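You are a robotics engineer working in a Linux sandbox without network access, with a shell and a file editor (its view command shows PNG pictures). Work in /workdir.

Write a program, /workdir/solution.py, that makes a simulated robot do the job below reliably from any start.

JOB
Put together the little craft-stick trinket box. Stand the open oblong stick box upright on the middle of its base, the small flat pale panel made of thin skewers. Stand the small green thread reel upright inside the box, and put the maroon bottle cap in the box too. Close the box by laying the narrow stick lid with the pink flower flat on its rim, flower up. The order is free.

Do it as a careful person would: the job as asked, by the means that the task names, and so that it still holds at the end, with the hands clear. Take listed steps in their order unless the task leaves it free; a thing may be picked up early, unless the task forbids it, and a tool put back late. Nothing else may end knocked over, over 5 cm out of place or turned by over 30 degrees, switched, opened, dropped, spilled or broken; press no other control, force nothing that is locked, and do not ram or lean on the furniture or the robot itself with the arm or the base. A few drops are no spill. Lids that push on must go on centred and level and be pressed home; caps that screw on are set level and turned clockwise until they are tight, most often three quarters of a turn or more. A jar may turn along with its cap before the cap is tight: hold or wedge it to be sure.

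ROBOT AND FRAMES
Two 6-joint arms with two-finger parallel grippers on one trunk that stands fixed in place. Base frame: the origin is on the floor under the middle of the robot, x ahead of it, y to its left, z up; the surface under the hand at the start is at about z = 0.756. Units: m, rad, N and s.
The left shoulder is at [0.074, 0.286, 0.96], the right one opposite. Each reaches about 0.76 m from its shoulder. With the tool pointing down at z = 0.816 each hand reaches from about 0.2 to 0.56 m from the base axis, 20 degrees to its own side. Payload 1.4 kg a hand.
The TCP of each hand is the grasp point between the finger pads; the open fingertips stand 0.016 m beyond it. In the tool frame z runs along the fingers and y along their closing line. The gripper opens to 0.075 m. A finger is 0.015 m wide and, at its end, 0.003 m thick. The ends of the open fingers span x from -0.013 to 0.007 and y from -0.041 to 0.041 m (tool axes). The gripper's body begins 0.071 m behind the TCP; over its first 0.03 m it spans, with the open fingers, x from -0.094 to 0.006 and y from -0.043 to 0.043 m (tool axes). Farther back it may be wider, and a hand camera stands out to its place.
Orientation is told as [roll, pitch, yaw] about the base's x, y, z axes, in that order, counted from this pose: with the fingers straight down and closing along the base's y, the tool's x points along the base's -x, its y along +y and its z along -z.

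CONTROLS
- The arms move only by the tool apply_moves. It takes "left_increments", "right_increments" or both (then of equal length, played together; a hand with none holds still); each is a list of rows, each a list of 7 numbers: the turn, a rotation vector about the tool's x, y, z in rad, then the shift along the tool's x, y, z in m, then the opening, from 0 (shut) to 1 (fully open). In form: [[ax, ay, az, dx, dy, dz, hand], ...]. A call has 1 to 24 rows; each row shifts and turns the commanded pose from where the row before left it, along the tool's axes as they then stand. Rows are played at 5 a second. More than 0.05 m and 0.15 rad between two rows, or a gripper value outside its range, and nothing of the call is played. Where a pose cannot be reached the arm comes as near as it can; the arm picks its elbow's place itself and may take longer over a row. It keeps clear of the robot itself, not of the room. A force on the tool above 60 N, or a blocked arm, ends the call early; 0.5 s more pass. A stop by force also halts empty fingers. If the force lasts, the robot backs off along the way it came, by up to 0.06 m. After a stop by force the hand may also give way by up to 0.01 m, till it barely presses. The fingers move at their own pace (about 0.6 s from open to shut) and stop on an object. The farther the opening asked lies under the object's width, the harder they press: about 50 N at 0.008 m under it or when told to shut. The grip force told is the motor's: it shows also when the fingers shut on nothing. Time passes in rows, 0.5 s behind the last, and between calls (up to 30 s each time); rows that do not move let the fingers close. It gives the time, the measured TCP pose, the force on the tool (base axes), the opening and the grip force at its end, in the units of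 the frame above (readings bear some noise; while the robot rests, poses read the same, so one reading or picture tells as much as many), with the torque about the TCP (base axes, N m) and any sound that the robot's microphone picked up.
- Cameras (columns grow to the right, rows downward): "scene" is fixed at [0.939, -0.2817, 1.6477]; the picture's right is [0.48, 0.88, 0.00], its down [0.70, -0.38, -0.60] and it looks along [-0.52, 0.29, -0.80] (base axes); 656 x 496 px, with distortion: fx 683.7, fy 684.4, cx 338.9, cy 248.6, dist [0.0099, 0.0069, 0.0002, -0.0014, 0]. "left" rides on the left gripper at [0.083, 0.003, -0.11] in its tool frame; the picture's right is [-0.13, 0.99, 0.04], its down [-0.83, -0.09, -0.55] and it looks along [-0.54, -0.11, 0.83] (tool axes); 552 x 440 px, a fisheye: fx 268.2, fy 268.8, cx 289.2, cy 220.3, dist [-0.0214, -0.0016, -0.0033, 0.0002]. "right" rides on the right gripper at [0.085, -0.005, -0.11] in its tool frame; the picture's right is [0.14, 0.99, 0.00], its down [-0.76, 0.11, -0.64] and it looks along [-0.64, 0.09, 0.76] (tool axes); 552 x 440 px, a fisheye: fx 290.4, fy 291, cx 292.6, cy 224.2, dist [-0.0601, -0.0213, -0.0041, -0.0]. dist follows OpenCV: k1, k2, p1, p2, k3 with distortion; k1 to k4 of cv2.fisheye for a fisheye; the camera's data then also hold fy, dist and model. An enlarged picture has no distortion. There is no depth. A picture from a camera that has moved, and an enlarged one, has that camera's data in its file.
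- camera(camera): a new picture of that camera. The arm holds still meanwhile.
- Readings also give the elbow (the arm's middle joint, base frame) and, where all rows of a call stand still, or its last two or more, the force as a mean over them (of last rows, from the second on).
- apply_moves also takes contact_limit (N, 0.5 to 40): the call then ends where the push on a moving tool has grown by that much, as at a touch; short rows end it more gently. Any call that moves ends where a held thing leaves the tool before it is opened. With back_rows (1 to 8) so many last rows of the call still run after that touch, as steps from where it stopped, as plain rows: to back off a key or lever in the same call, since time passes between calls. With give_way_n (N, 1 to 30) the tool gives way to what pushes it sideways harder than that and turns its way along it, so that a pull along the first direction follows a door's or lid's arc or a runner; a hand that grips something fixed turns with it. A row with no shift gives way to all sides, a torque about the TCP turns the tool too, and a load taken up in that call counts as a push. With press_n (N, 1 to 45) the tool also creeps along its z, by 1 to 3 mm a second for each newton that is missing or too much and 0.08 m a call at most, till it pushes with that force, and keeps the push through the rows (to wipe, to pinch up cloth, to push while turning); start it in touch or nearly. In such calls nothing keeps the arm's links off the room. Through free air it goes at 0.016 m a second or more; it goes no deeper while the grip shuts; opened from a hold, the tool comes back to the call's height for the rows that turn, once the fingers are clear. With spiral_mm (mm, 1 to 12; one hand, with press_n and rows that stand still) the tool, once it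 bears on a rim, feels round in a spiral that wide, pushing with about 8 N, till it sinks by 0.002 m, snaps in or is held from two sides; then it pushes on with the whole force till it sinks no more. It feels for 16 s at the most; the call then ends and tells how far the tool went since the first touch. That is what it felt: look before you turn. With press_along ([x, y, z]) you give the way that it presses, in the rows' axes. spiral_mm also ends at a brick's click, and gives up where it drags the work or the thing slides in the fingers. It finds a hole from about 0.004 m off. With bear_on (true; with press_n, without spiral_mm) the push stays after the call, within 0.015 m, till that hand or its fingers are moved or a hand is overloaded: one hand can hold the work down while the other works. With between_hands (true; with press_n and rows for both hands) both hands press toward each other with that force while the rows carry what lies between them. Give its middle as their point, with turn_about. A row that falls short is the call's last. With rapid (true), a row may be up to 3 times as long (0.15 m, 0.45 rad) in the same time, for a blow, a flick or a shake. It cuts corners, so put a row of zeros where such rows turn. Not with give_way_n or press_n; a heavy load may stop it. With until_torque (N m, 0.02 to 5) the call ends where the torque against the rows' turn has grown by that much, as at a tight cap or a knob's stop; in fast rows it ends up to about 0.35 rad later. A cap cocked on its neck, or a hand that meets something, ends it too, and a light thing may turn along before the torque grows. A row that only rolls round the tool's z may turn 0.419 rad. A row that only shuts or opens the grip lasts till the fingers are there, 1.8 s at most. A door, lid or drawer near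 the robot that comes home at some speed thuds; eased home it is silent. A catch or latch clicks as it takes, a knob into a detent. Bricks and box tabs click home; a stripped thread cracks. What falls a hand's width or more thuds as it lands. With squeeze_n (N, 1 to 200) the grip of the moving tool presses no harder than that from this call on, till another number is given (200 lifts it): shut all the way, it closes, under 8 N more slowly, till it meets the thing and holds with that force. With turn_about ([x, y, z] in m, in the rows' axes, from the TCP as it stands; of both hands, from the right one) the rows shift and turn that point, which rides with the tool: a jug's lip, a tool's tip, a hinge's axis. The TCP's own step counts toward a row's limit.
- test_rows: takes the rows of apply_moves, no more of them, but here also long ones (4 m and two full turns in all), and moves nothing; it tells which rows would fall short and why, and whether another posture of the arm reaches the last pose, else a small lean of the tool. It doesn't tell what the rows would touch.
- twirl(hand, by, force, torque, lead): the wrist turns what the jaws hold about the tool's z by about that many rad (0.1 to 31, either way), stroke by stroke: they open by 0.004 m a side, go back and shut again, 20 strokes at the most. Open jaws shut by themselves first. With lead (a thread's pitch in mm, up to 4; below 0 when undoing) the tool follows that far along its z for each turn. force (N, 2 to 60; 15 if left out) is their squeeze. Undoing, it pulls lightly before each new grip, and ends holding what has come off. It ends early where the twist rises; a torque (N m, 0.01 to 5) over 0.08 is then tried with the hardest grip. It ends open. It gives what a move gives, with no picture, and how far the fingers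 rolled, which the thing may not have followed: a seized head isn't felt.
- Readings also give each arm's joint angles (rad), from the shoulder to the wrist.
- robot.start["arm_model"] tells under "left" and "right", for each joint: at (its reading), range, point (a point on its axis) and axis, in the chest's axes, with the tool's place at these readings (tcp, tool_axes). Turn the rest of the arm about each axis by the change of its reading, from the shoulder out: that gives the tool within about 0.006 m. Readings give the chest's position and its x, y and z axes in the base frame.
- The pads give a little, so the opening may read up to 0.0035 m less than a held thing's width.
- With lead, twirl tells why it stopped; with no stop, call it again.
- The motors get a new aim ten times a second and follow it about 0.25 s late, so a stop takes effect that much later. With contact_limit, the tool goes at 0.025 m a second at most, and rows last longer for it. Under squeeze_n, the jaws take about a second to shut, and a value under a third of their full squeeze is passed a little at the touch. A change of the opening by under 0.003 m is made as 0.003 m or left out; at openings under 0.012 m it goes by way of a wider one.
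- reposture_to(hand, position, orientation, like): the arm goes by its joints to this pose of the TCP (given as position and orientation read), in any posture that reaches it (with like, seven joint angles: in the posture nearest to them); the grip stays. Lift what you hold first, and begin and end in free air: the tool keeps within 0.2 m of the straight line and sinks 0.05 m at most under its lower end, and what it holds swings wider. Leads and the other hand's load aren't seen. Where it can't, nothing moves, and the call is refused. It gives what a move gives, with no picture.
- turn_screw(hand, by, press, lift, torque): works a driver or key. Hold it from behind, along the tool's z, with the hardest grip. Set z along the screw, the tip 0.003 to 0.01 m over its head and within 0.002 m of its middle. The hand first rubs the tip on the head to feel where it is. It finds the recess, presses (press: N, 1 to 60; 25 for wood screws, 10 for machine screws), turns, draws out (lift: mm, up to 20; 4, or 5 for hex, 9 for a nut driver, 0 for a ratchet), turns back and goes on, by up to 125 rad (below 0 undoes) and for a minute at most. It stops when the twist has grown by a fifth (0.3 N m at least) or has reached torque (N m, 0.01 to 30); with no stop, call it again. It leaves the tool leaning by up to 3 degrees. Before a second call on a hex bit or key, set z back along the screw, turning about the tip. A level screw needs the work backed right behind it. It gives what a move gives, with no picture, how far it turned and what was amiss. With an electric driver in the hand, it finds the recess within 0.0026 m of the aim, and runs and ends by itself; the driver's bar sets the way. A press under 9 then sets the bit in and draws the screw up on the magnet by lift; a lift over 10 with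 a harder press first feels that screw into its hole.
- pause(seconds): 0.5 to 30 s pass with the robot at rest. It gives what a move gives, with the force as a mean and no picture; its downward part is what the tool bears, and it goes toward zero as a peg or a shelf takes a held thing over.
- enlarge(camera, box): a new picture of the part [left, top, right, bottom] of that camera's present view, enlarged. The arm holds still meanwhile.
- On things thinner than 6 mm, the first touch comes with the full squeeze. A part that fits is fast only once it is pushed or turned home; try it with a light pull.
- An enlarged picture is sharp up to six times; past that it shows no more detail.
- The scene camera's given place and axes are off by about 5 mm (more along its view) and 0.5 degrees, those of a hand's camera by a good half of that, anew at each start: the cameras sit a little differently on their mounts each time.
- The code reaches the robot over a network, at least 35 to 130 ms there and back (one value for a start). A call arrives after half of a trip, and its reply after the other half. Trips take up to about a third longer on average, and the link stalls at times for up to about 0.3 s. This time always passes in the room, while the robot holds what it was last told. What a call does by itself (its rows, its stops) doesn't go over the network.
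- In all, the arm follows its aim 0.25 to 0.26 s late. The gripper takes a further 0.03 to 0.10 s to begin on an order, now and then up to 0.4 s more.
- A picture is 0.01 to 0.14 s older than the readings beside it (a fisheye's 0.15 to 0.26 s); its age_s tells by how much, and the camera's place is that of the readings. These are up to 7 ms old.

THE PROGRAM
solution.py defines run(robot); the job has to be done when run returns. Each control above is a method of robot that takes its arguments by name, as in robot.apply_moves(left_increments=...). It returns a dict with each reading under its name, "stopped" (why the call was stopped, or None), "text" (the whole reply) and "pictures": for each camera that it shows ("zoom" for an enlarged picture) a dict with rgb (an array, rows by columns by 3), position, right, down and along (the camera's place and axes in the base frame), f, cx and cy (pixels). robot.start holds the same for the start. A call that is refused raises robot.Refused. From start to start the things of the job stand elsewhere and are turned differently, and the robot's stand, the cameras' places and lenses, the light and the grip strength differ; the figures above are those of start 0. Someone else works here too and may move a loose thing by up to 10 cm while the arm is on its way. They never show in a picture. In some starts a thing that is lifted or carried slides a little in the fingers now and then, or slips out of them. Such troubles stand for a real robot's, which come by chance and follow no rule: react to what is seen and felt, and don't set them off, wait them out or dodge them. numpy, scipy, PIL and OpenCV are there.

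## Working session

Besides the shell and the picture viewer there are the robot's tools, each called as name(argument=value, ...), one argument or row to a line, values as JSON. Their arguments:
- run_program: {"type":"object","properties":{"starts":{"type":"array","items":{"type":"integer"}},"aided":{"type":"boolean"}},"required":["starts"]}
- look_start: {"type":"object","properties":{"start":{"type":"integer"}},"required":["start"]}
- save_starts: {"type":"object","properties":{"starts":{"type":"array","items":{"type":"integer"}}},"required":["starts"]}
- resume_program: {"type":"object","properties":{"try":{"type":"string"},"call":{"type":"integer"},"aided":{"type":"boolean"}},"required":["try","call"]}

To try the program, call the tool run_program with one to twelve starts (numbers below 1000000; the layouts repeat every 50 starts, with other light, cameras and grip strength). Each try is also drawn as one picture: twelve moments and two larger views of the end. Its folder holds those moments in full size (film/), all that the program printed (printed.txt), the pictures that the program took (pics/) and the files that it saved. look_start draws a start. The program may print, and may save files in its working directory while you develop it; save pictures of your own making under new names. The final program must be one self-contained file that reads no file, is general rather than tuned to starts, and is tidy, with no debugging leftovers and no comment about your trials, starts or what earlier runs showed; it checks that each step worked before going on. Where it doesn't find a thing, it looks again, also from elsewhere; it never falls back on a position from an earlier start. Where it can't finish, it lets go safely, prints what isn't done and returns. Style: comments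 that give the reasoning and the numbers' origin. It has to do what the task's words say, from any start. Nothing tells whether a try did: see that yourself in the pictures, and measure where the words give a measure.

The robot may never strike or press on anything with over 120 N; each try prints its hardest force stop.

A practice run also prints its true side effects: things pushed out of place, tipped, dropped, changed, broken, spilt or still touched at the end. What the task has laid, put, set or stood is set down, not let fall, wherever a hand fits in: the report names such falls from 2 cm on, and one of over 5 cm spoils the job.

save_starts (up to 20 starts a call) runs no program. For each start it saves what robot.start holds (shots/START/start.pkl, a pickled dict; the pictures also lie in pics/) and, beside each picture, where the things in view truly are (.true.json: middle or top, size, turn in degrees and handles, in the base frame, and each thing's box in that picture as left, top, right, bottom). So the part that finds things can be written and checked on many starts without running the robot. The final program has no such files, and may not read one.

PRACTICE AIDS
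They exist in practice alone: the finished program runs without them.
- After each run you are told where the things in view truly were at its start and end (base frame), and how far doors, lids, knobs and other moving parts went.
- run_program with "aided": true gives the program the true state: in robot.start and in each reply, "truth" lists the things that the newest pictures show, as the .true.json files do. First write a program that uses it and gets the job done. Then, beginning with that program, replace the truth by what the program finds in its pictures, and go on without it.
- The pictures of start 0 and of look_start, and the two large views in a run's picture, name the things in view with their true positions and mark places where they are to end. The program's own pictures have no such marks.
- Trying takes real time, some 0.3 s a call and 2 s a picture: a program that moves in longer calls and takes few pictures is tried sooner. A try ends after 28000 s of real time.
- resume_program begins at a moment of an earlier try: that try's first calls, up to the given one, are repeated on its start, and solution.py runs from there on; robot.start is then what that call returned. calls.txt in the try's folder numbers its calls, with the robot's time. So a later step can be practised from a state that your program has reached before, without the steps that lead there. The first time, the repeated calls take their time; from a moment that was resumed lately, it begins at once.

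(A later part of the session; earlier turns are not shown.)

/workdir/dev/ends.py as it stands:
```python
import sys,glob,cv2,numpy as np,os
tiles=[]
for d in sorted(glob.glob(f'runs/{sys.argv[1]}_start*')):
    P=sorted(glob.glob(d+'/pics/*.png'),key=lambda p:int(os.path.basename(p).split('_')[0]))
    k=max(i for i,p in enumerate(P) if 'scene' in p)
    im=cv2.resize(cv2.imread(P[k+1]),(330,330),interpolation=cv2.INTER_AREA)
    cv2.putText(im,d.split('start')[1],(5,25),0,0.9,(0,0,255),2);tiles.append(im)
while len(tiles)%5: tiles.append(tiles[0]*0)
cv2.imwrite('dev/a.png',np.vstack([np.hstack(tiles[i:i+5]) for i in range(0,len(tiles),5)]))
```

View /workdir/runs/052_start35/film.png

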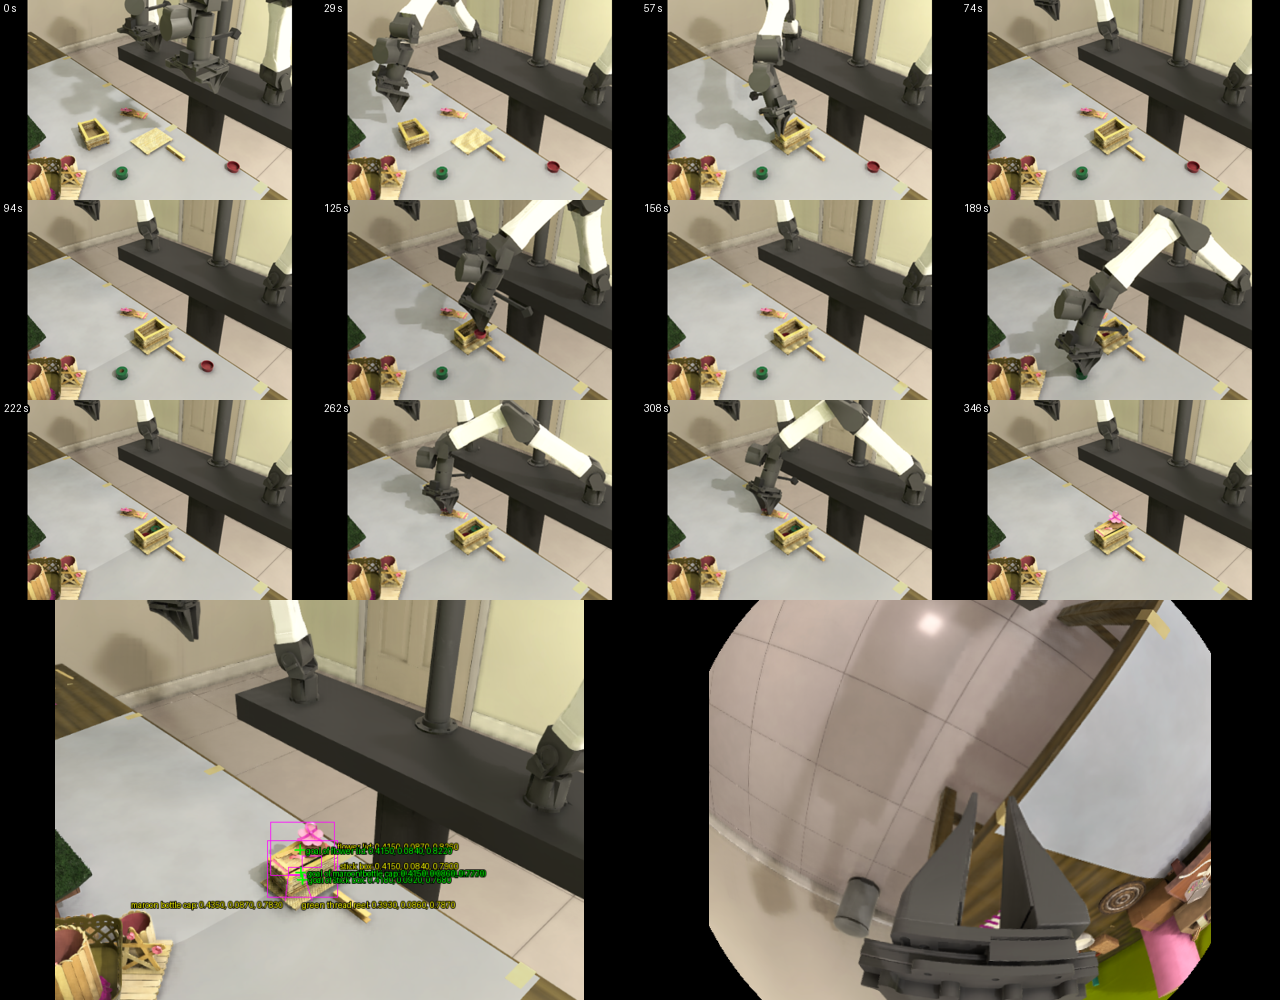

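View /workdir/runs/052_start31/film.png

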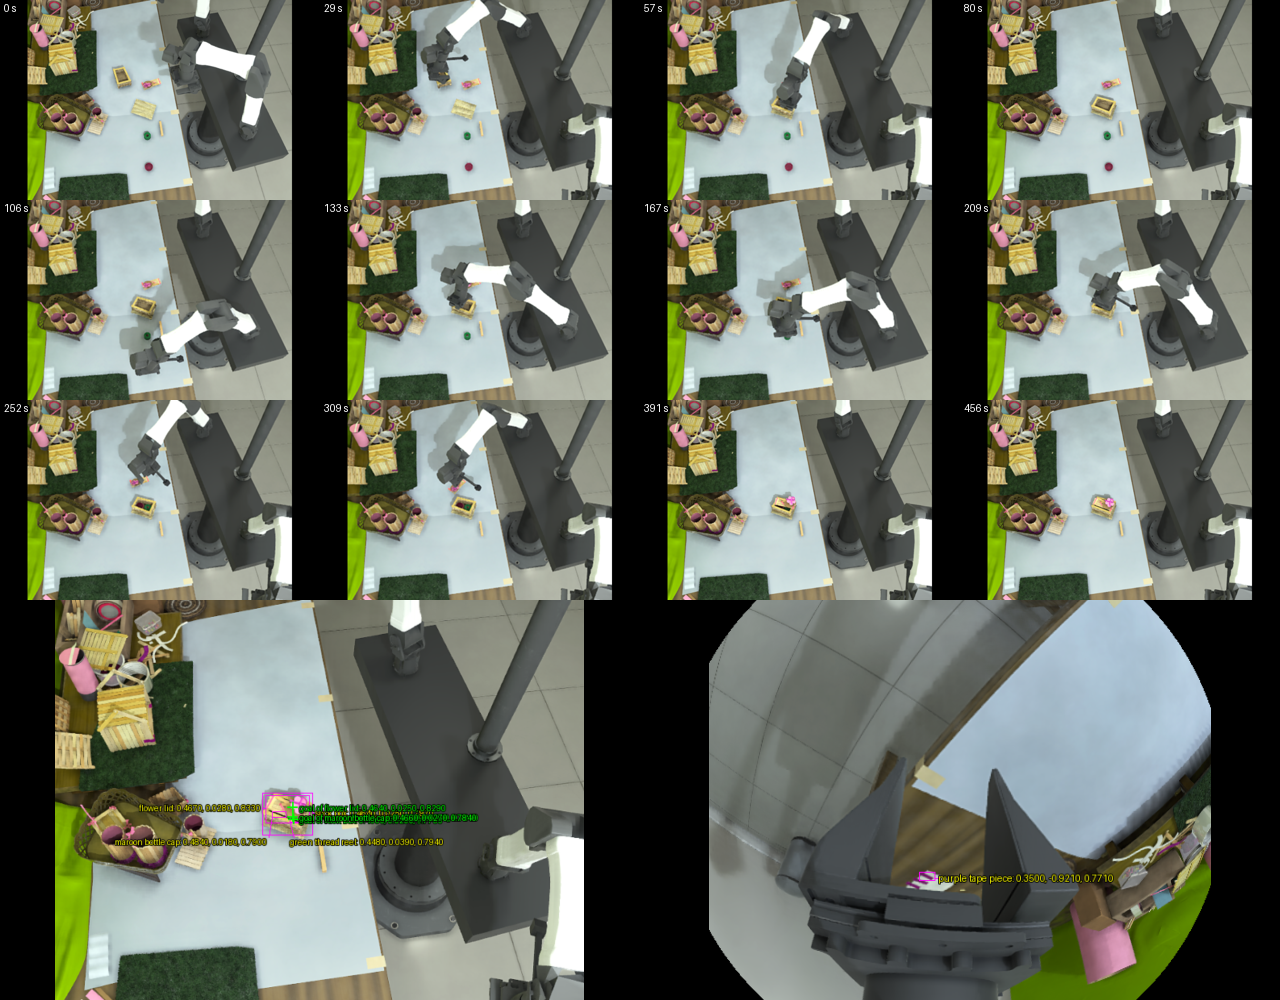

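View /workdir/runs/052_start37/film.png

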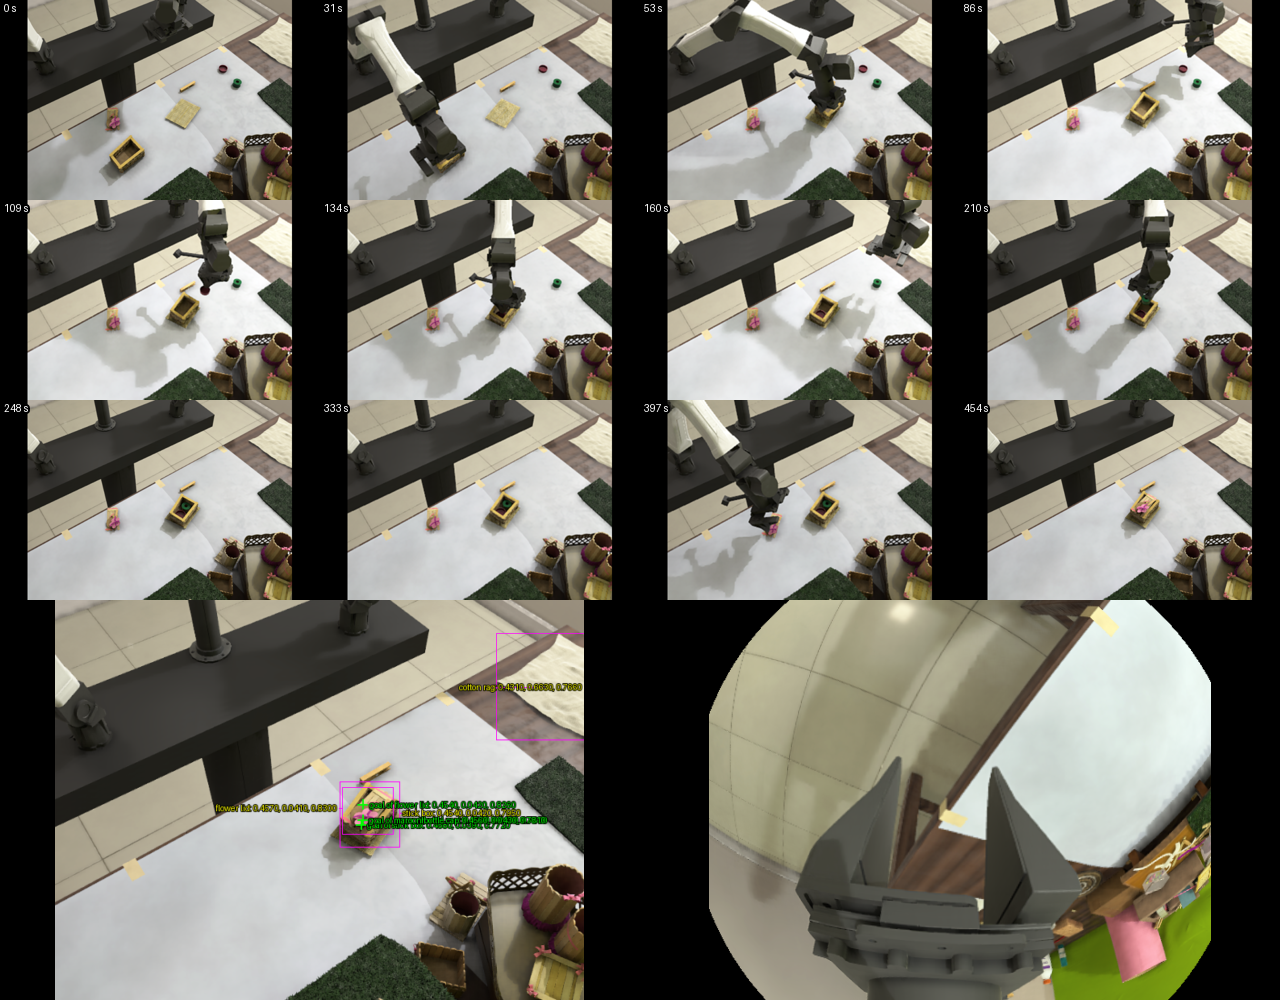

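```bash
cd /workdir && for s in 31 35 37; do echo "=== $s"; grep -n -i -B6 -A3 "left the tool\|stopped" runs/052_start$s/calls.txt | cut -c1-220 | head -60; done; head -5 runs/052_start35/calls.txt | cut -c1-250; ls runs/052_start35/pics | grep png | tr '\n' ' '
```

```text
=== 31
=== 35
=== 37
1 3.5 s apply_moves
2 7.8 s apply_moves
3 7.8 s camera
4 9.3 s enlarge
5 11.1 s enlarge
000_left.png 000_right.png 000_scene.png 004_scene.png 005_zoom.png 006_zoom.png 007_zoom.png 008_zoom.png 009_zoom.png 014_zoom.png 015_right.png 016_zoom.png 018_zoom.png 021_zoom.png 023_zoom.png 025_zoom.png 027_zoom.png 029_zoom.png 031_zoom.png 036_zoom.png 040_zoom.png 041_right.png 042_zoom.png 043_zoom.png 044_zoom.png 046_zoom.png 047_zoom.png 048_zoom.png 050_zoom.png 051_zoom.png 053_zoom.png 054_zoom.png 057_zoom.png 058_zoom.png 060_zoom.png 061_zoom.png 063_zoom.png 064_zoom.png 076_scene.png 077_zoom.png 078_zoom.png 079_zoom.png 080_zoom.png 081_zoom.png 082_zoom.png 085_zoom.png 086_left.png 087_zoom.png 088_zoom.png 089_zoom.png 093_zoom.png 095_zoom.png 096_left.png 097_zoom.png 101_scene.png 102_zoom.png 103_zoom.png 104_zoom.png 105_zoom.png 106_zoom.png 107_zoom.png 110_left.png 111_zoom.png 115_zoom.png 117_zoom.png 119_zoom.png 121_zoom.png 123_zoom.png 125_zoom.png 128_zoom.png 130_zoom.png 132_zoom.png 136_zoom.png 140_zoom.png 141_left.png 142_zoom.png 144_zoom.png 145_zoom.png 146_zoom.png 148_zoom.png 149_zoom.png 151_zoom.png 152_zoom.png 155_zoom.png 156_zoom.png 158_zoom.png 159_zoom.png 161_zoom.png 162_zoom.png 164_zoom.png 165_zoom.png 167_zoom.png 168_zoom.png 170_zoom.png 171_zoom.png 173_zoom.png 174_zoom.png 176_zoom.png 177_zoom.png 180_zoom.png 181_zoom.png 183_zoom.png 184_zoom.png 186_zoom.png 187_zoom.png 189_zoom.png 190_zoom.png 202_scene.png 203_zoom.png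 204_zoom.png 205_zoom.png 206_zoom.png 207_zoom.png 208_zoom.png 209_zoom.png 210_zoom.png 214_left.png 215_zoom.png 216_left.png 217_zoom.png 220_left.png 221_zoom.png 225_zoom.png 227_zoom.png 229_zoom.png 231_zoom.png 233_zoom.png 235_zoom.png 237_zoom.png 242_zoom.png 245_zoom.png 246_left.png 247_zoom.png 248_zoom.png 249_zoom.png 251_zoom.png 252_zoom.png 253_zoom.png 255_zoom.png 256_zoom.png 258_zoom.png 259_zoom.png 262_zoom.png 263_zoom.png 265_zoom.png 266_zoom.png 268_zoom.png 269_zoom.png 271_zoom.png 272_zoom.png 274_zoom.png 275_zoom.png 277_zoom.png 278_zoom.png 280_zoom.png 281_zoom.png 283_zoom.png 284_zoom.png 286_zoom.png 287_zoom.png 289_zoom.png 290_zoom.png 302_scene.png 303_zoom.png 304_zoom.png 305_zoom.png 306_zoom.png 307_zoom.png 308_zoom.png 309_zoom.png 310_zoom.png 311_zoom.png 312_zoom.png 313_zoom.png 314_zoom.png 315_zoom.png 319_left.png 320_zoom.png 321_left.png 322_zoom.png 323_left.png 324_zoom.png 327_left.png 328_zoom.png 331_zoom.png 334_zoom.png 336_zoom.png 338_zoom.png 340_zoom.png 342_zoom.png 344_zoom.png 346_zoom.png 348_zoom.png 350_zoom.png 352_zoom.png 354_zoom.png 356_zoom.png 358_zoom.png 363_zoom.png 372_scene.png 373_zoom.png 374_zoom.png 375_zoom.png 376_zoom.png 377_zoom.png 378_zoom.png 379_zoom.png 380_zoom.png 381_zoom.png 383_left.png 384_zoom.png 385_left.png 386_zoom.png 387_left.png 388_zoom.png 390_left.png 391_zoom.png 395_zoom.png 397_zoom.png 399_zoom.png 401_zoom.png 403_zoom.png 405_zoom.png 407_zoom.png 409_zoom.png 411_zoom.png 413_zoom.png 415_zoom.png 417_zoom.png 419_zoom.png 421_zoom.png 423_zoom.png 428_zoom.png 432_zoom.png 433_left.png 434_zoom.png 436_zoom.png 437_zoom.png 438_zoom.png 440_zoom.png 441_zoom.png 443_zoom.png 444_zoom.png 447_zoom.png 448_zoom.png 450_zoom.png 451_zoom.png 453_zoom.png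 454_zoom.png 456_zoom.png 457_zoom.png 459_zoom.png 460_zoom.png 462_zoom.png 463_zoom.png 465_zoom.png 466_zoom.png 477_scene.png 478_zoom.png 479_zoom.png 480_zoom.png 481_zoom.png 482_zoom.png 483_zoom.png 484_zoom.png 485_zoom.png 486_zoom.png 487_zoom.png 
```

```bash
cd /workdir && sed -n 1,140p solution.py
```

```text
"""Puts the craft-stick trinket box together: cap and reel into the box, the box onto the middle
of its base (the panel), the lid onto the box.

The arms are soft and their readings are off by millimetres and degrees, which is more than the
room in the box. So the fixed scene camera only serves to choose a move and to check it afterwards.
While a hand takes or puts a thing, it is steered by its own camera, which sees fingers, load and
goal in one picture, so that the errors of the readings cancel.

From top to bottom: poses, finding an outline in a picture, the shapes of the things and of the
hand, an arm, grips and goals, the planner, and the job with its rounds of looking and moving.
"""
import re
from collections import Counter, namedtuple
from contextlib import suppress
from itertools import product

import cv2
import numpy as np
from scipy.spatial import ConvexHull
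from scipy.spatial.transform import Rotation

MM = 0.001
DEG = np.pi / 180
UP = np.array([0.0, 0.0, 1.0])
NEVER = 1000.0  # the cost of what cannot be done
TABLE_LEVEL = 0.76  # within 1 cm; the hands' cameras tell the rest
WORK_AREA = np.array([(x, y, TABLE_LEVEL) for x in np.linspace(0.3, 0.65, 18) for y in np.linspace(-0.45, 0.45, 45)])


class Trouble(Exception):
    """A step did not work out; the job looks at the table again and goes on from what it sees."""


class Misgrip(Trouble):
    """The thing is where it should be, but this kind of grip does not get it."""


class Stuck(Exception):
    """There is no way to go on."""


# ---------------------------------------------------------------- poses (4 x 4 matrices)

def turn(vector):
    return cv2.Rodrigues(np.asarray(vector, float))[0]


def turn_of(R):
    return Rotation.from_matrix(R[:3, :3]).as_rotvec()


def pose(place=(0, 0, 0), R=np.eye(3)):
    T = np.eye(4)
    T[:3, :3], T[:3, 3] = R, place
    return T


def flat(x, y, z=0.0, yaw=0.0):
    return pose((x, y, z), turn(UP * yaw))


def inv(T):
    return pose(-T[:3, :3].T @ T[:3, 3], T[:3, :3].T)


def apply(T, points):
    return np.asarray(points) @ T[:3, :3].T + T[:3, 3]


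def carried(poses, points):
    """The points as each of a stack of poses places them."""
    return points @ poses[..., :3, :3].swapaxes(-1, -2) + poses[..., None, :3, 3]


def nudge(T, step):
    """T shifted by step[:3] and turned about its own origin by step[3:], along the outer axes."""
    return pose(T[:3, 3] + step[:3], turn(step[3:]) @ T[:3, :3])


def step_to(T, goal):
    return np.r_[goal[:3, 3] - T[:3, 3], turn_of(goal[:3, :3] @ T[:3, :3].T)]


def raised(T, height):
    return pose(T[:3, 3] + UP * height, T[:3, :3])


def yaw_of(T):
    return np.arctan2(T[1, 0] - T[0, 1], T[0, 0] + T[1, 1])


def tilt_of(T):
    return np.arccos(np.clip(T[2, 2], -1, 1))


def levelled(T):
    return flat(*T[:3, 3], yaw_of(T))


def apart(A, B):
    return np.linalg.norm(A[:2, 3] - B[:2, 3])


def wrap(angle, period=2 * np.pi):
    return (angle + period / 2) % period - period / 2


def ramp(value, low, high):
    return np.clip((value - low) / (high - low), 0, 1)


# ---------------------------------------------------------------- pictures

class Picture:
    """A camera picture, white-balanced on the paper that covers the table, with its colour maps."""

    def __init__(self, data):
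        self.data, self.f = data, data["f"]
        axes = np.c_[data["right"], data["down"], data["along"]]
        self.pose = pose(data["position"], Rotation.from_matrix(axes).as_matrix())
        self.size = np.array(data["rgb"].shape[1::-1])
        self.rgb = (data["rgb"] / self.paper_white(data["rgb"])).astype(np.float32)
        r, g, b = np.moveaxis(self.rgb, 2, 0)
        light = self.rgb.mean(2)
        level = light + 0.1
        colour = np.ptp(self.rgb, axis=2) / level
        # Differences over the light level hardly change in a shadow. Shaded paper keeps over
        # 0.4 of its light and under 0.2 of colour; the palest wood has 0.26 of colour.
        self.maps = {
            "yellow": (r + g) / 2 - b,
            "wood": ((r + g) / 2 - b) / level,
            "green": (g - r) / level + 0.3 * (1 - light),
            "red": (r + b / 2 - 1.5 * g) / level + 0.3 * (1 - light),
            "pink": (r + b / 2 - 1.5 * g) / level,
            "dark": 1 - light,
            "paper": ramp(light, 0.3, 0.45) * ramp(colour, 0.3, 0.18),
        }

    def paper_white(self, rgb):
        """The usual colour of what is pale and light. In a view of the whole scene only the work
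```

```bash
cd /workdir && sed -n 356,374p runs/052_start35/calls.txt; for s in 31 37 34 36; do echo "== $s"; for f in runs/052_start$s/pics/*_scene.png; do n=$(basename $f | cut -d_ -f1); n=$((10#$n)); if [ $n -gt 0 ]; then echo -n "$(basename $f): "; sed -n "$((n-1))p" runs/052_start$s/calls.txt; fi; done; done
cat > dev/strip.py <<'E'
import sys,glob,os
import numpy as np, cv2
rows=[]
for s in sys.argv[2:]:
    d=f'runs/{sys.argv[1]}_start{s}/pics'
    fs=sorted(glob.glob(d+'/*.png'))
    tiles=[]
    for i,f in enumerate(fs):
        if f.endswith('_scene.png') and i>5:
            g=fs[i-1]
            im=cv2.resize(cv2.imread(g),(260,210))
            cv2.putText(im,f'{s} {os.path.basename(g)[:3]}',(4,16),0,0.55,(0,0,255),2)
            tiles.append(im)
    while len(tiles)<7: tiles.append(np.zeros((210,260,3),np.uint8))
    rows.append(np.hstack(tiles[:7]))
cv2.imwrite('dev/a.png',np.vstack(rows))
E
python dev/strip.py 052 31 35 37 34 36
```

```text
356 285.2 s enlarge
357 285.4 s camera
358 285.4 s enlarge
359 288.7 s apply_moves
360 288.7 s camera
361 289.7 s enlarge
362 291.7 s apply_moves
363 292.7 s apply_moves
364 292.7 s enlarge
365 293.9 s apply_moves
366 294.0 s enlarge
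367 295.2 s apply_moves
368 295.3 s enlarge
369 296.1 s apply_moves
370 296.1 s enlarge
371 296.9 s apply_moves
372 297.0 s enlarge
373 297.8 s apply_moves
374 297.8 s enlarge
== 31
004_scene.png: 3 7.3 s camera
097_scene.png: 96 88.2 s enlarge
207_scene.png: 206 167.1 s apply_moves
329_scene.png: 328 253.3 s enlarge
364_scene.png: 363 292.4 s apply_moves
419_scene.png: 418 348.1 s enlarge
510_scene.png: 509 416.1 s enlarge
597_scene.png: == 37
004_scene.png: 3 7.5 s camera
084_scene.png: 83 86.3 s enlarge
199_scene.png: 198 183.4 s enlarge
331_scene.png: 330 273.8 s apply_moves
424_scene.png: 423 348.0 s apply_moves
485_scene.png: 484 405.3 s apply_moves
586_scene.png: == 34
004_scene.png: 3 8.2 s camera
083_scene.png: 82 94.3 s camera
196_scene.png: 195 184.2 s enlarge
232_scene.png: 231 230.9 s apply_moves
343_scene.png: 342 309.5 s apply_moves
447_scene.png: == 36
004_scene.png: 3 8.0 s camera
022_scene.png: 21 38.2 s enlarge
092_scene.png: 91 118.5 s apply_moves
207_scene.png: 206 194.0 s enlarge
326_scene.png: 325 271.2 s enlarge
413_scene.png: 412 337.2 s enlarge
500_scene.png: 
```

View /workdir/dev/a.png

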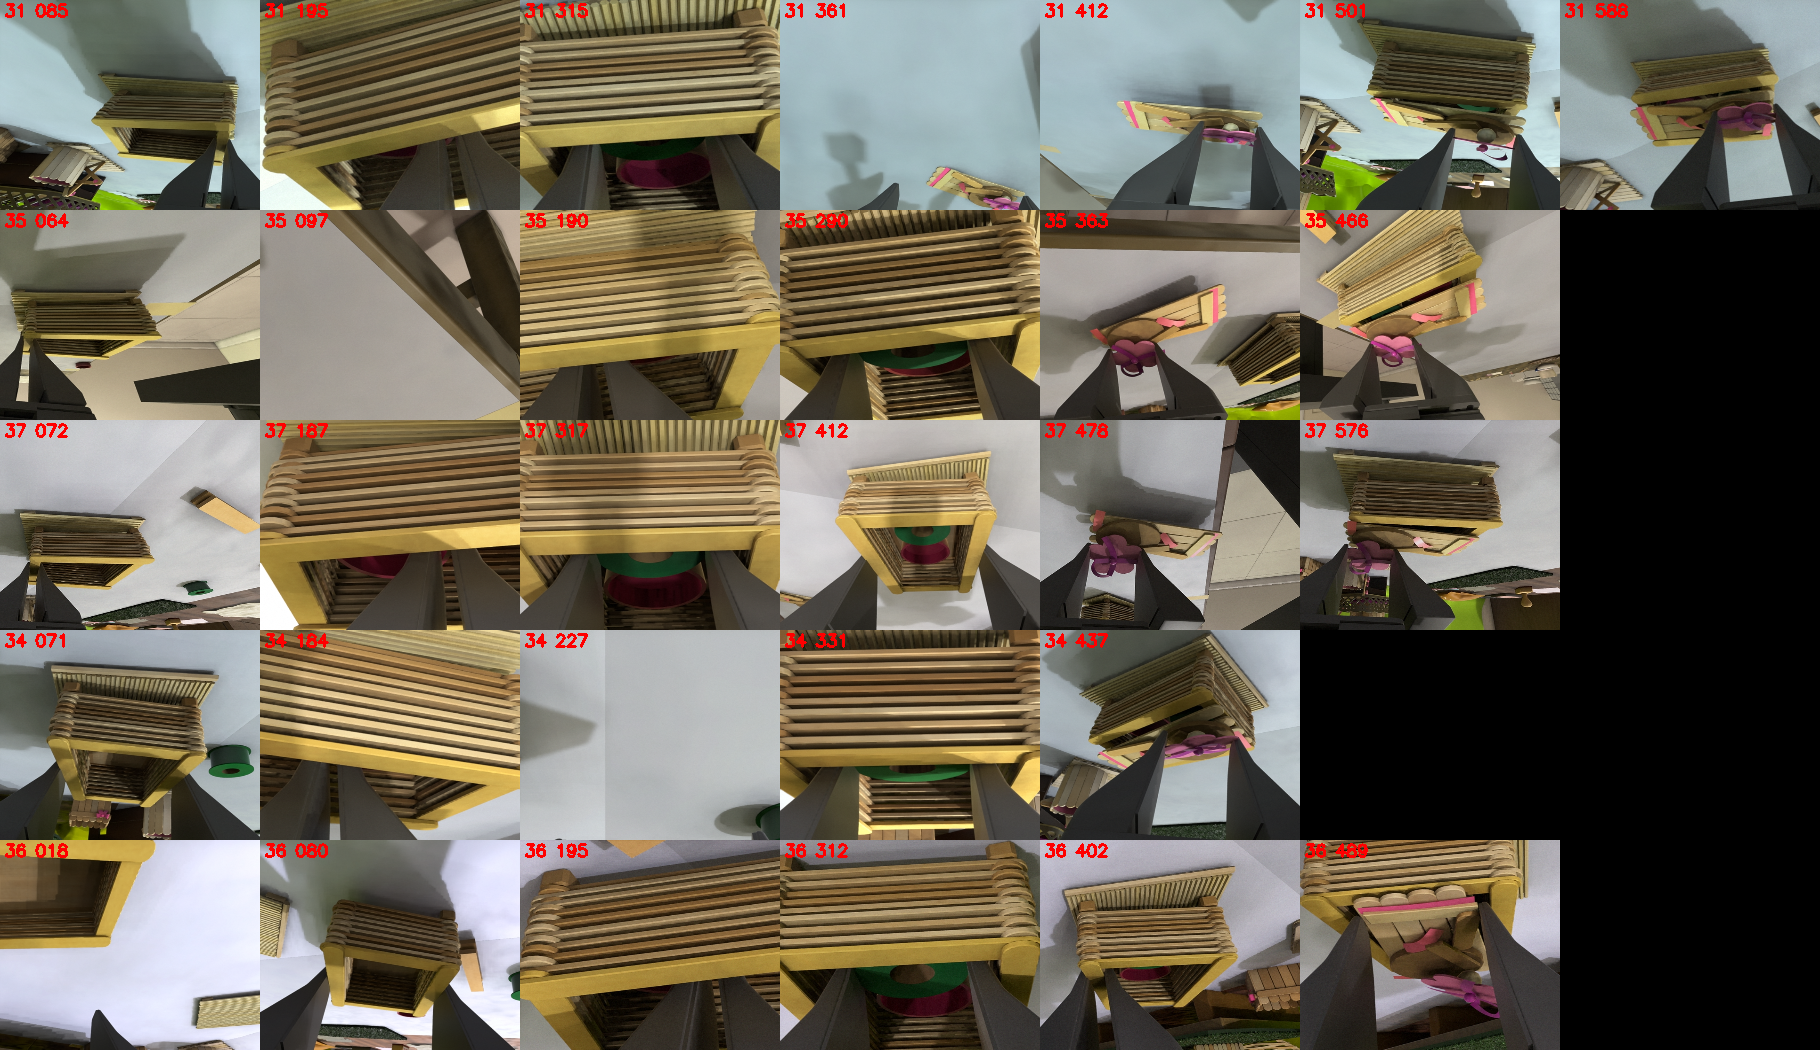

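run_program(
  starts=[40,41,42,43,44,45,46,47,48,49],
)

```text
start 40: the program ran to its end; ended at 463 s after 575 calls; force stops 0; side effects: none; picture: runs/053_start40/film.png
truly, at the start (base frame, m): stick box middle [0.548, -0.253, 0.78], turned -175.0 degrees; middle of the skewer panel, across the skewers top [0.58, -0.108, 0.764], turned -36.0 degrees; green thread reel middle [0.511, 0.125, 0.767], turned 106.0 degrees; stick box top [0.547, -0.25, 0.766], turned -171.0 degrees; maroon bottle cap middle [0.552, 0.192, 0.763], turned -76.0 degrees; flower lid middle [0.392, -0.249, 0.77], turned -2.0 degrees; peg lever middle [0.42, -0.002, 0.768], turned to -0.0 degrees (shut 0.0, open 16.0); clamping peg middle [0.42, 0.004, 0.76], turned -89.0 degrees; skewer panel middle [0.58, -0.108, 0.761], turned -36.0 degrees
truly, at the end (base frame, m): stick box middle [0.58, -0.115, 0.787], turned -132.0 degrees; middle of the skewer panel, across the skewers top [0.58, -0.108, 0.764], turned -36.0 degrees; green thread reel middle [0.564, -0.129, 0.783], turned -117.0 degrees; stick box top [0.578, -0.114, 0.773], turned -127.0 degrees; maroon bottle cap middle [0.592, -0.099, 0.779], turned -94.0 degrees; flower lid middle [0.576, -0.114, 0.822], turned -124.0 degrees
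truly, parts that move: peg lever turns from 0 (shut) to 16 (open) degrees: -0 at the start, -0 to -0 on the way, -0 at the end
Looking again, since the cap is no longer as it was.
Looking again, since the right arm stopped: stopped in row 3 (right hand): the held thing left the tool; the commanded pose is now the measured one.
The trinket box is put together.

start 41: the program ran to its end; ended at 338 s after 438 calls; force stops 0; side effects: none; picture: runs/053_start41/film.png
truly, at the start (base frame, m): stick box middle [0.545, -0.332, 0.774], turned -102.0 degrees; middle of the skewer panel, across the skewers top [0.516, -0.089, 0.759], turned 101.0 degrees; green thread reel middle [0.524, 0.007, 0.761], turned 106.0 degrees; stick box top [0.542, -0.332, 0.761], turned -98.0 degrees; maroon bottle cap middle [0.564, 0.255, 0.757], turned -172.0 degrees; flower lid middle [0.363, -0.277, 0.765], turned -135.0 degrees; peg lever middle [0.475, 0.01, 0.762], turned to -0.0 degrees (shut 0.0, open 16.0); clamping peg middle [0.475, 0.017, 0.755], turned -91.0 degrees; skewer panel middle [0.516, -0.089, 0.755], turned 101.0 degrees
truly, at the end (base frame, m): stick box middle [0.522, -0.089, 0.781], turned -175.0 degrees; middle of the skewer panel, across the skewers top [0.519, -0.089, 0.759], turned 101.0 degrees; green thread reel middle [0.5, -0.09, 0.778], turned 127.0 degrees; stick box top [0.522, -0.087, 0.768], turned -171.0 degrees; maroon bottle cap middle [0.539, -0.084, 0.774], turned 147.0 degrees; flower lid middle [0.521, -0.084, 0.817], turned -167.0 degrees
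truly, parts that move: peg lever turns from 0 (shut) to 16 (open) degrees: -0 at the start, -0 to -0 on the way, -0 at the end
Looking again, since the right arm stopped: stopped in row 7 (right hand): the held thing left the tool; the commanded pose is now the measured one.
The trinket box is put together.

start 42: the program ran to its end; ended at 331 s after 469 calls; force stops 0; side effects: none; picture: runs/053_start42/film.png
truly, at the start (base frame, m): stick box middle [0.558, -0.095, 0.792], turned 158.0 degrees; middle of the skewer panel, across the skewers top [0.545, 0.045, 0.776], turned -48.0 degrees; green thread reel middle [0.499, 0.286, 0.779], turned -38.0 degrees; stick box top [0.559, -0.093, 0.778], turned 162.0 degrees; maroon bottle cap middle [0.317, 0.215, 0.775], turned -174.0 degrees; flower lid middle [0.351, -0.016, 0.782], turned -4.0 degrees; peg lever middle [0.4, 0.131, 0.78], turned to -0.0 degrees (shut 0.0, open 16.0); clamping peg middle [0.399, 0.137, 0.773], turned -84.0 degrees; skewer panel middle [0.545, 0.045, 0.773], turned -48.0 degrees; pen stand with a star middle [0.644, 0.209, 0.811], turned -109.0 degrees
truly, at the end (base frame, m): stick box middle [0.549, 0.043, 0.799], turned -145.0 degrees; middle of the skewer panel, across the skewers top [0.547, 0.045, 0.776], turned -48.0 degrees; green thread reel middle [0.527, 0.036, 0.795], turned 3.0 degrees; stick box top [0.547, 0.045, 0.785], turned -141.0 degrees; maroon bottle cap middle [0.56, 0.058, 0.791], turned 95.0 degrees; flower lid middle [0.553, 0.045, 0.835], turned 44.0 degrees; cotton rag middle [0.367, 0.785, 0.77], its own corners [[0.197, 0.887, 0.771], [0.259, 0.633, 0.771], [0.518, 0.69, 0.77], [0.458, 0.942, 0.771]], 100%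 lying open
truly, parts that move: peg lever turns from 0 (shut) to 16 (open) degrees: -0 at the start, -0 to -0 on the way, -0 at the end
The trinket box is put together.

start 43: the program ran to its end; ended at 540 s after 597 calls; force stops 0; side effects: none; picture: runs/053_start43/film.png
truly, at the start (base frame, m): stick box middle [0.586, -0.175, 0.786], turned -62.0 degrees; middle of the skewer panel, across the skewers top [0.597, 0.018, 0.77], turned 28.0 degrees; green thread reel middle [0.509, 0.182, 0.773], turned 34.0 degrees; stick box top [0.584, -0.177, 0.772], turned -58.0 degrees; maroon bottle cap middle [0.577, 0.214, 0.769], turned -104.0 degrees; flower lid middle [0.449, -0.249, 0.776], turned -108.0 degrees; peg lever middle [0.51, 0.08, 0.774], turned to -0.0 degrees (shut 0.0, open 16.0); clamping peg middle [0.51, 0.086, 0.766], turned -86.0 degrees; skewer panel middle [0.597, 0.018, 0.766], turned 28.0 degrees
truly, at the end (base frame, m): stick box middle [0.597, 0.012, 0.793], turned 112.0 degrees; green thread reel middle [0.591, 0.031, 0.789], turned -92.0 degrees; maroon bottle cap middle [0.608, -0.004, 0.785], turned -49.0 degrees; flower lid middle [0.6, 0.013, 0.828], turned 123.0 degrees; cotton rag middle [0.458, 0.732, 0.764], its own corners [[0.292, 0.84, 0.764], [0.343, 0.585, 0.765], [0.605, 0.63, 0.764], [0.555, 0.885, 0.765]], 100% lying open
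truly, parts that move: peg lever turns from 0 (shut) to 16 (open) degrees: -0 at the start, -0 to -0 on the way, -0 at the end
Looking again, since the left arm stopped: stopped in row 6 (left hand): the held thing left the tool; the commanded pose is now the measured one.
Looking again, since the right arm stopped: stopped in row 24 (right hand): the held thing left the tool; the commanded pose is now the measured one.
Looking again, since the right arm stopped: stopped in row 24 (right hand): the held thing left the tool; the commanded pose is now the measured one.
The trinket box is put together.

start 44: the program ran to its end; ended at 319 s after 382 calls; force stops 0; side effects: none; picture: runs/053_start44/film.png
truly, at the start (base frame, m): stick box middle [0.503, -0.321, 0.778], turned -133.0 degrees; middle of the skewer panel, across the skewers top [0.511, -0.071, 0.763], turned -97.0 degrees; green thread reel middle [0.543, 0.114, 0.766], turned 126.0 degrees; stick box top [0.501, -0.32, 0.765], turned -129.0 degrees; maroon bottle cap middle [0.613, 0.025, 0.762], turned -74.0 degrees; flower lid middle [0.365, -0.338, 0.769], turned 43.0 degrees; peg lever middle [0.437, -0.058, 0.766], turned to -0.0 degrees (shut 0.0, open 16.0); clamping peg middle [0.438, -0.052, 0.759], turned -95.0 degrees; skewer panel middle [0.511, -0.071, 0.759], turned -97.0 degrees; wood chip middle [0.714, -0.363, 0.834], turned -120.0 degrees
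truly, at the end (base frame, m): stick box middle [0.507, -0.073, 0.785], turned 168.0 degrees; middle of the skewer panel, across the skewers top [0.511, -0.071, 0.763], turned -97.0 degrees; green thread reel middle [0.487, -0.067, 0.782], turned 115.0 degrees; stick box top [0.507, -0.07, 0.772], turned 172.0 degrees; maroon bottle cap middle [0.526, -0.072, 0.778], turned -107.0 degrees; flower lid middle [0.506, -0.069, 0.821], turned 178.0 degrees; cotton rag middle [0.565, 0.619, 0.756], its own corners [[0.417, 0.751, 0.757], [0.43, 0.491, 0.758], [0.696, 0.498, 0.756], [0.683, 0.757, 0.758]], 100% lying open
truly, parts that move: peg lever turns from 0 (shut) to 16 (open) degrees: -0 at the start, -0 to -0 on the way, -0 at the end
The trinket box is put together.

start 45: the program ran to its end; ended at 402 s after 495 calls; force stops 0; side effects: none; picture: runs/053_start45/film.png
truly, at the start (base frame, m): stick box middle [0.565, -0.294, 0.778], turned -124.0 degrees; middle of the skewer panel, across the skewers top [0.586, -0.073, 0.762], turned 108.0 degrees; green thread reel middle [0.578, 0.159, 0.765], turned -122.0 degrees; stick box top [0.563, -0.293, 0.764], turned -120.0 degrees; maroon bottle cap middle [0.468, 0.158, 0.761], turned -95.0 degrees; flower lid middle [0.411, -0.316, 0.768], turned 121.0 degrees; peg lever middle [0.469, 0.047, 0.766], turned to -0.0 degrees (shut 0.0, open 16.0); clamping peg middle [0.469, 0.054, 0.759], turned -89.0 degrees; skewer panel middle [0.586, -0.073, 0.759], turned 108.0 degrees
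truly, at the end (base frame, m): stick box middle [0.59, -0.071, 0.785], turned 14.0 degrees; middle of the skewer panel, across the skewers top [0.586, -0.073, 0.762], turned 108.0 degrees; green thread reel middle [0.61, -0.066, 0.781], turned 75.0 degrees; stick box top [0.591, -0.073, 0.771], turned 18.0 degrees; maroon bottle cap middle [0.571, -0.08, 0.777], turned 109.0 degrees; flower lid middle [0.589, -0.075, 0.82], turned 24.0 degrees; cotton rag middle [0.477, 0.701, 0.756], its own corners [[0.317, 0.819, 0.757], [0.354, 0.561, 0.757], [0.618, 0.592, 0.756], [0.582, 0.849, 0.757]], 100% lying open
truly, parts that move: peg lever turns from 0 (shut) to 16 (open) degrees: -0 at the start, -0 to -0 on the way, -0 at the end
Looking again, since the lid is no longer as it was.
The trinket box is put together.

start 46: the program ran to its end; ended at 361 s after 479 calls; force stops 0; side effects: none; picture: runs/053_start46/film.png
truly, at the start (base frame, m): stick box middle [0.625, -0.239, 0.784], turned -77.0 degrees; middle of the skewer panel, across the skewers top [0.603, -0.062, 0.768], turned -98.0 degrees; green thread reel middle [0.461, 0.144, 0.771], turned -164.0 degrees; stick box top [0.623, -0.24, 0.77], turned -73.0 degrees; maroon bottle cap middle [0.402, 0.295, 0.767], turned -76.0 degrees; flower lid middle [0.457, -0.17, 0.774], turned 49.0 degrees; peg lever middle [0.439, 0.039, 0.772], turned to -0.0 degrees (shut 0.0, open 16.0); clamping peg middle [0.439, 0.046, 0.764], turned -87.0 degrees; skewer panel middle [0.603, -0.062, 0.765], turned -98.0 degrees
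truly, at the end (base frame, m): stick box middle [0.603, -0.06, 0.791], turned 165.0 degrees; middle of the skewer panel, across the skewers top [0.603, -0.062, 0.768], turned -98.0 degrees; green thread reel middle [0.583, -0.053, 0.787], turned -179.0 degrees; stick box top [0.604, -0.058, 0.777], turned 169.0 degrees; maroon bottle cap middle [0.622, -0.064, 0.783], turned 169.0 degrees; flower lid middle [0.599, -0.059, 0.826], turned 177.0 degrees; cotton rag middle [0.48, 0.751, 0.762], its own corners [[0.317, 0.863, 0.763], [0.363, 0.607, 0.763], [0.625, 0.647, 0.762], [0.58, 0.902, 0.763]], 100% lying open
truly, parts that move: peg lever turns from 0 (shut) to 16 (open) degrees: -0 at the start, -0 to -0 on the way, -0 at the end
The trinket box is put together.

start 47: the program ran to its end; ended at 421 s after 511 calls; force stops 0; side effects: none; picture: runs/053_start47/film.png
truly, at the start (base frame, m): stick box middle [0.55, -0.295, 0.791], turned -37.0 degrees; middle of the skewer panel, across the skewers top [0.507, -0.09, 0.775], turned 81.0 degrees; green thread reel middle [0.631, 0.086, 0.778], turned 171.0 degrees; stick box top [0.549, -0.297, 0.777], turned -33.0 degrees; maroon bottle cap middle [0.604, 0.247, 0.774], turned 85.0 degrees; flower lid middle [0.421, -0.256, 0.781], turned -135.0 degrees; peg lever middle [0.483, 0.005, 0.779], turned to -0.0 degrees (shut 0.0, open 16.0); clamping peg middle [0.484, 0.012, 0.771], turned -97.0 degrees; skewer panel middle [0.507, -0.09, 0.771], turned 81.0 degrees
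truly, at the end (base frame, m): stick box middle [0.513, -0.087, 0.798], turned -16.0 degrees; middle of the skewer panel, across the skewers top [0.507, -0.089, 0.775], turned 81.0 degrees; green thread reel middle [0.53, -0.095, 0.794], turned 144.0 degrees; stick box top [0.512, -0.089, 0.784], turned -12.0 degrees; maroon bottle cap middle [0.491, -0.088, 0.79], turned 26.0 degrees; flower lid middle [0.517, -0.09, 0.833], turned -8.0 degrees
truly, parts that move: peg lever turns from 0 (shut) to 16 (open) degrees: -0 at the start, -0 to -0 on the way, -0 at the end
The trinket box is put together.

start 48: the program ran to its end; ended at 410 s after 540 calls; force stops 0; side effects: none; picture: runs/053_start48/film.png
truly, at the start (base frame, m): stick box middle [0.623, -0.178, 0.792], turned -87.0 degrees; middle of the skewer panel, across the skewers top [0.577, -0.036, 0.777], turned 77.0 degrees; green thread reel middle [0.535, 0.173, 0.78], turned -112.0 degrees; stick box top [0.621, -0.178, 0.779], turned -83.0 degrees; maroon bottle cap middle [0.455, 0.277, 0.776], turned 23.0 degrees; flower lid middle [0.512, -0.297, 0.783], turned -12.0 degrees; peg lever middle [0.541, 0.062, 0.781], turned to -0.0 degrees (shut 0.0, open 16.0); clamping peg middle [0.541, 0.068, 0.773], turned -87.0 degrees; skewer panel middle [0.577, -0.036, 0.773], turned 77.0 degrees
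truly, at the end (base frame, m): stick box middle [0.58, -0.03, 0.799], turned -19.0 degrees; middle of the skewer panel, across the skewers top [0.577, -0.036, 0.777], turned 77.0 degrees; green thread reel middle [0.595, -0.043, 0.796], turned 160.0 degrees; stick box top [0.579, -0.033, 0.786], turned -15.0 degrees; maroon bottle cap middle [0.558, -0.03, 0.792], turned 103.0 degrees; flower lid middle [0.581, -0.033, 0.835], turned -8.0 degrees; cotton rag middle [0.477, 0.713, 0.771], its own corners [[0.312, 0.824, 0.771], [0.36, 0.568, 0.772], [0.622, 0.61, 0.77], [0.575, 0.865, 0.772]], 100% lying open
truly, parts that move: peg lever turns from 0 (shut) to 16 (open) degrees: -0 at the start, -0 to -0 on the way, -0 at the end
Looking again, since the left arm stopped: stopped in row 6 (left hand): the held thing left the tool; the commanded pose is now the measured one.
The trinket box is put together.

start 49: the program ran to its end; ended at 101 s after 115 calls; force stops 0; side effects: none; picture: runs/053_start49/film.png
truly, at the start (base frame, m): stick box middle [0.618, -0.266, 0.792], turned -3.0 degrees; middle of the skewer panel, across the skewers top [0.545, -0.074, 0.776], turned -84.0 degrees; green thread reel middle [0.523, 0.106, 0.779], turned -94.0 degrees; stick box top [0.618, -0.269, 0.778], turned 2.0 degrees; maroon bottle cap middle [0.533, 0.164, 0.775], turned -56.0 degrees; flower lid middle [0.444, -0.321, 0.782], turned 155.0 degrees; peg lever middle [0.536, 0.025, 0.78], turned to -0.0 degrees (shut 0.0, open 16.0); clamping peg middle [0.536, 0.032, 0.772], turned -88.0 degrees; skewer panel middle [0.545, -0.074, 0.773], turned -84.0 degrees
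truly, at the end (base frame, m): stick box middle [0.542, -0.07, 0.799], turned 5.0 degrees; green thread reel middle [0.523, 0.106, 0.779], turned -94.0 degrees; stick box top [0.542, -0.073, 0.785], turned 9.0 degrees; maroon bottle cap middle [0.533, 0.164, 0.775], turned -56.0 degrees; flower lid middle [0.444, -0.321, 0.782], turned 155.0 degrees; cotton rag middle [0.483, 0.677, 0.77], its own corners [[0.32, 0.79, 0.771], [0.365, 0.533, 0.771], [0.628, 0.573, 0.77], [0.583, 0.829, 0.771]], 100% lying open
truly, parts that move: peg lever turns from 0 (shut) to 16 (open) degrees: -0 at the start, -0 to -0 on the way, -0 at the end
Giving up, since no hand can take the lid where it belongs.
Not done: the cap is not in its place in the box.
Not done: the reel is not in its place in the box.
Not done: the lid does not lie flat on the box.
```

```bash
cd /workdir && python dev/ends.py 053; cp dev/a.png dev/ends053.png; ls src dev; wc -l src/*; cat dev/build.sh
```

```text
dev:
a.png
b.png
ba.py
base.py
brief.py
build.sh
dbg.py
ends.py
ends053.png
endstate.py
exp1.py
exp2.py
exp3.py
exp4.py
exp5.py
exp6.py
exp7.py
exp8.py
exp9.py
final_a.py
fits.pkl
kin.py
ld.py
lib.py
lids.pkl
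lids_good.pkl
lint.py
m0.png
m1.png
m2.png
m3.png
m4.png
mont.py
mot.py
ov.sh
plot.py
replay.py
sc.py
seg.sh
show.py
src_old
src_v10
src_v11
src_v2
src_v3
src_v4
src_v5
src_v6
src_v7
src_v8
src_v9
strip.py
sub.py
t1.py
t10.py
t11.py
t12.py
t13.py
t14.py
t15.py
t16.py
t17.py
t18.py
t19.py
t2.py
t20.py
t3.py
t30.py
t31.py
t32.py
t33.py
t34.py
t4.py
t40.py
t41.py
t42.py
t43.py
t5.py
t6.py
t7.py
t8.py
t9.py
vis0.py
wrap.py

src:
a_head.py
b_vision.py
c_things.py
d_arm.py
e_plan.py
f_job.py
   111 src/a_head.py
   321 src/b_vision.py
   125 src/c_things.py
   354 src/d_arm.py
   338 src/e_plan.py
   670 src/f_job.py
  1919 total
#!/bin/bash
cd /workdir
cat src/[a-y]_*.py > solution.py
if [ "$1" = final ]; then sed -i '/^ *note(/d' solution.py; else cat dev/dbg.py $1 dev/wrap.py >> solution.py; fi
python -m py_compile solution.py
```

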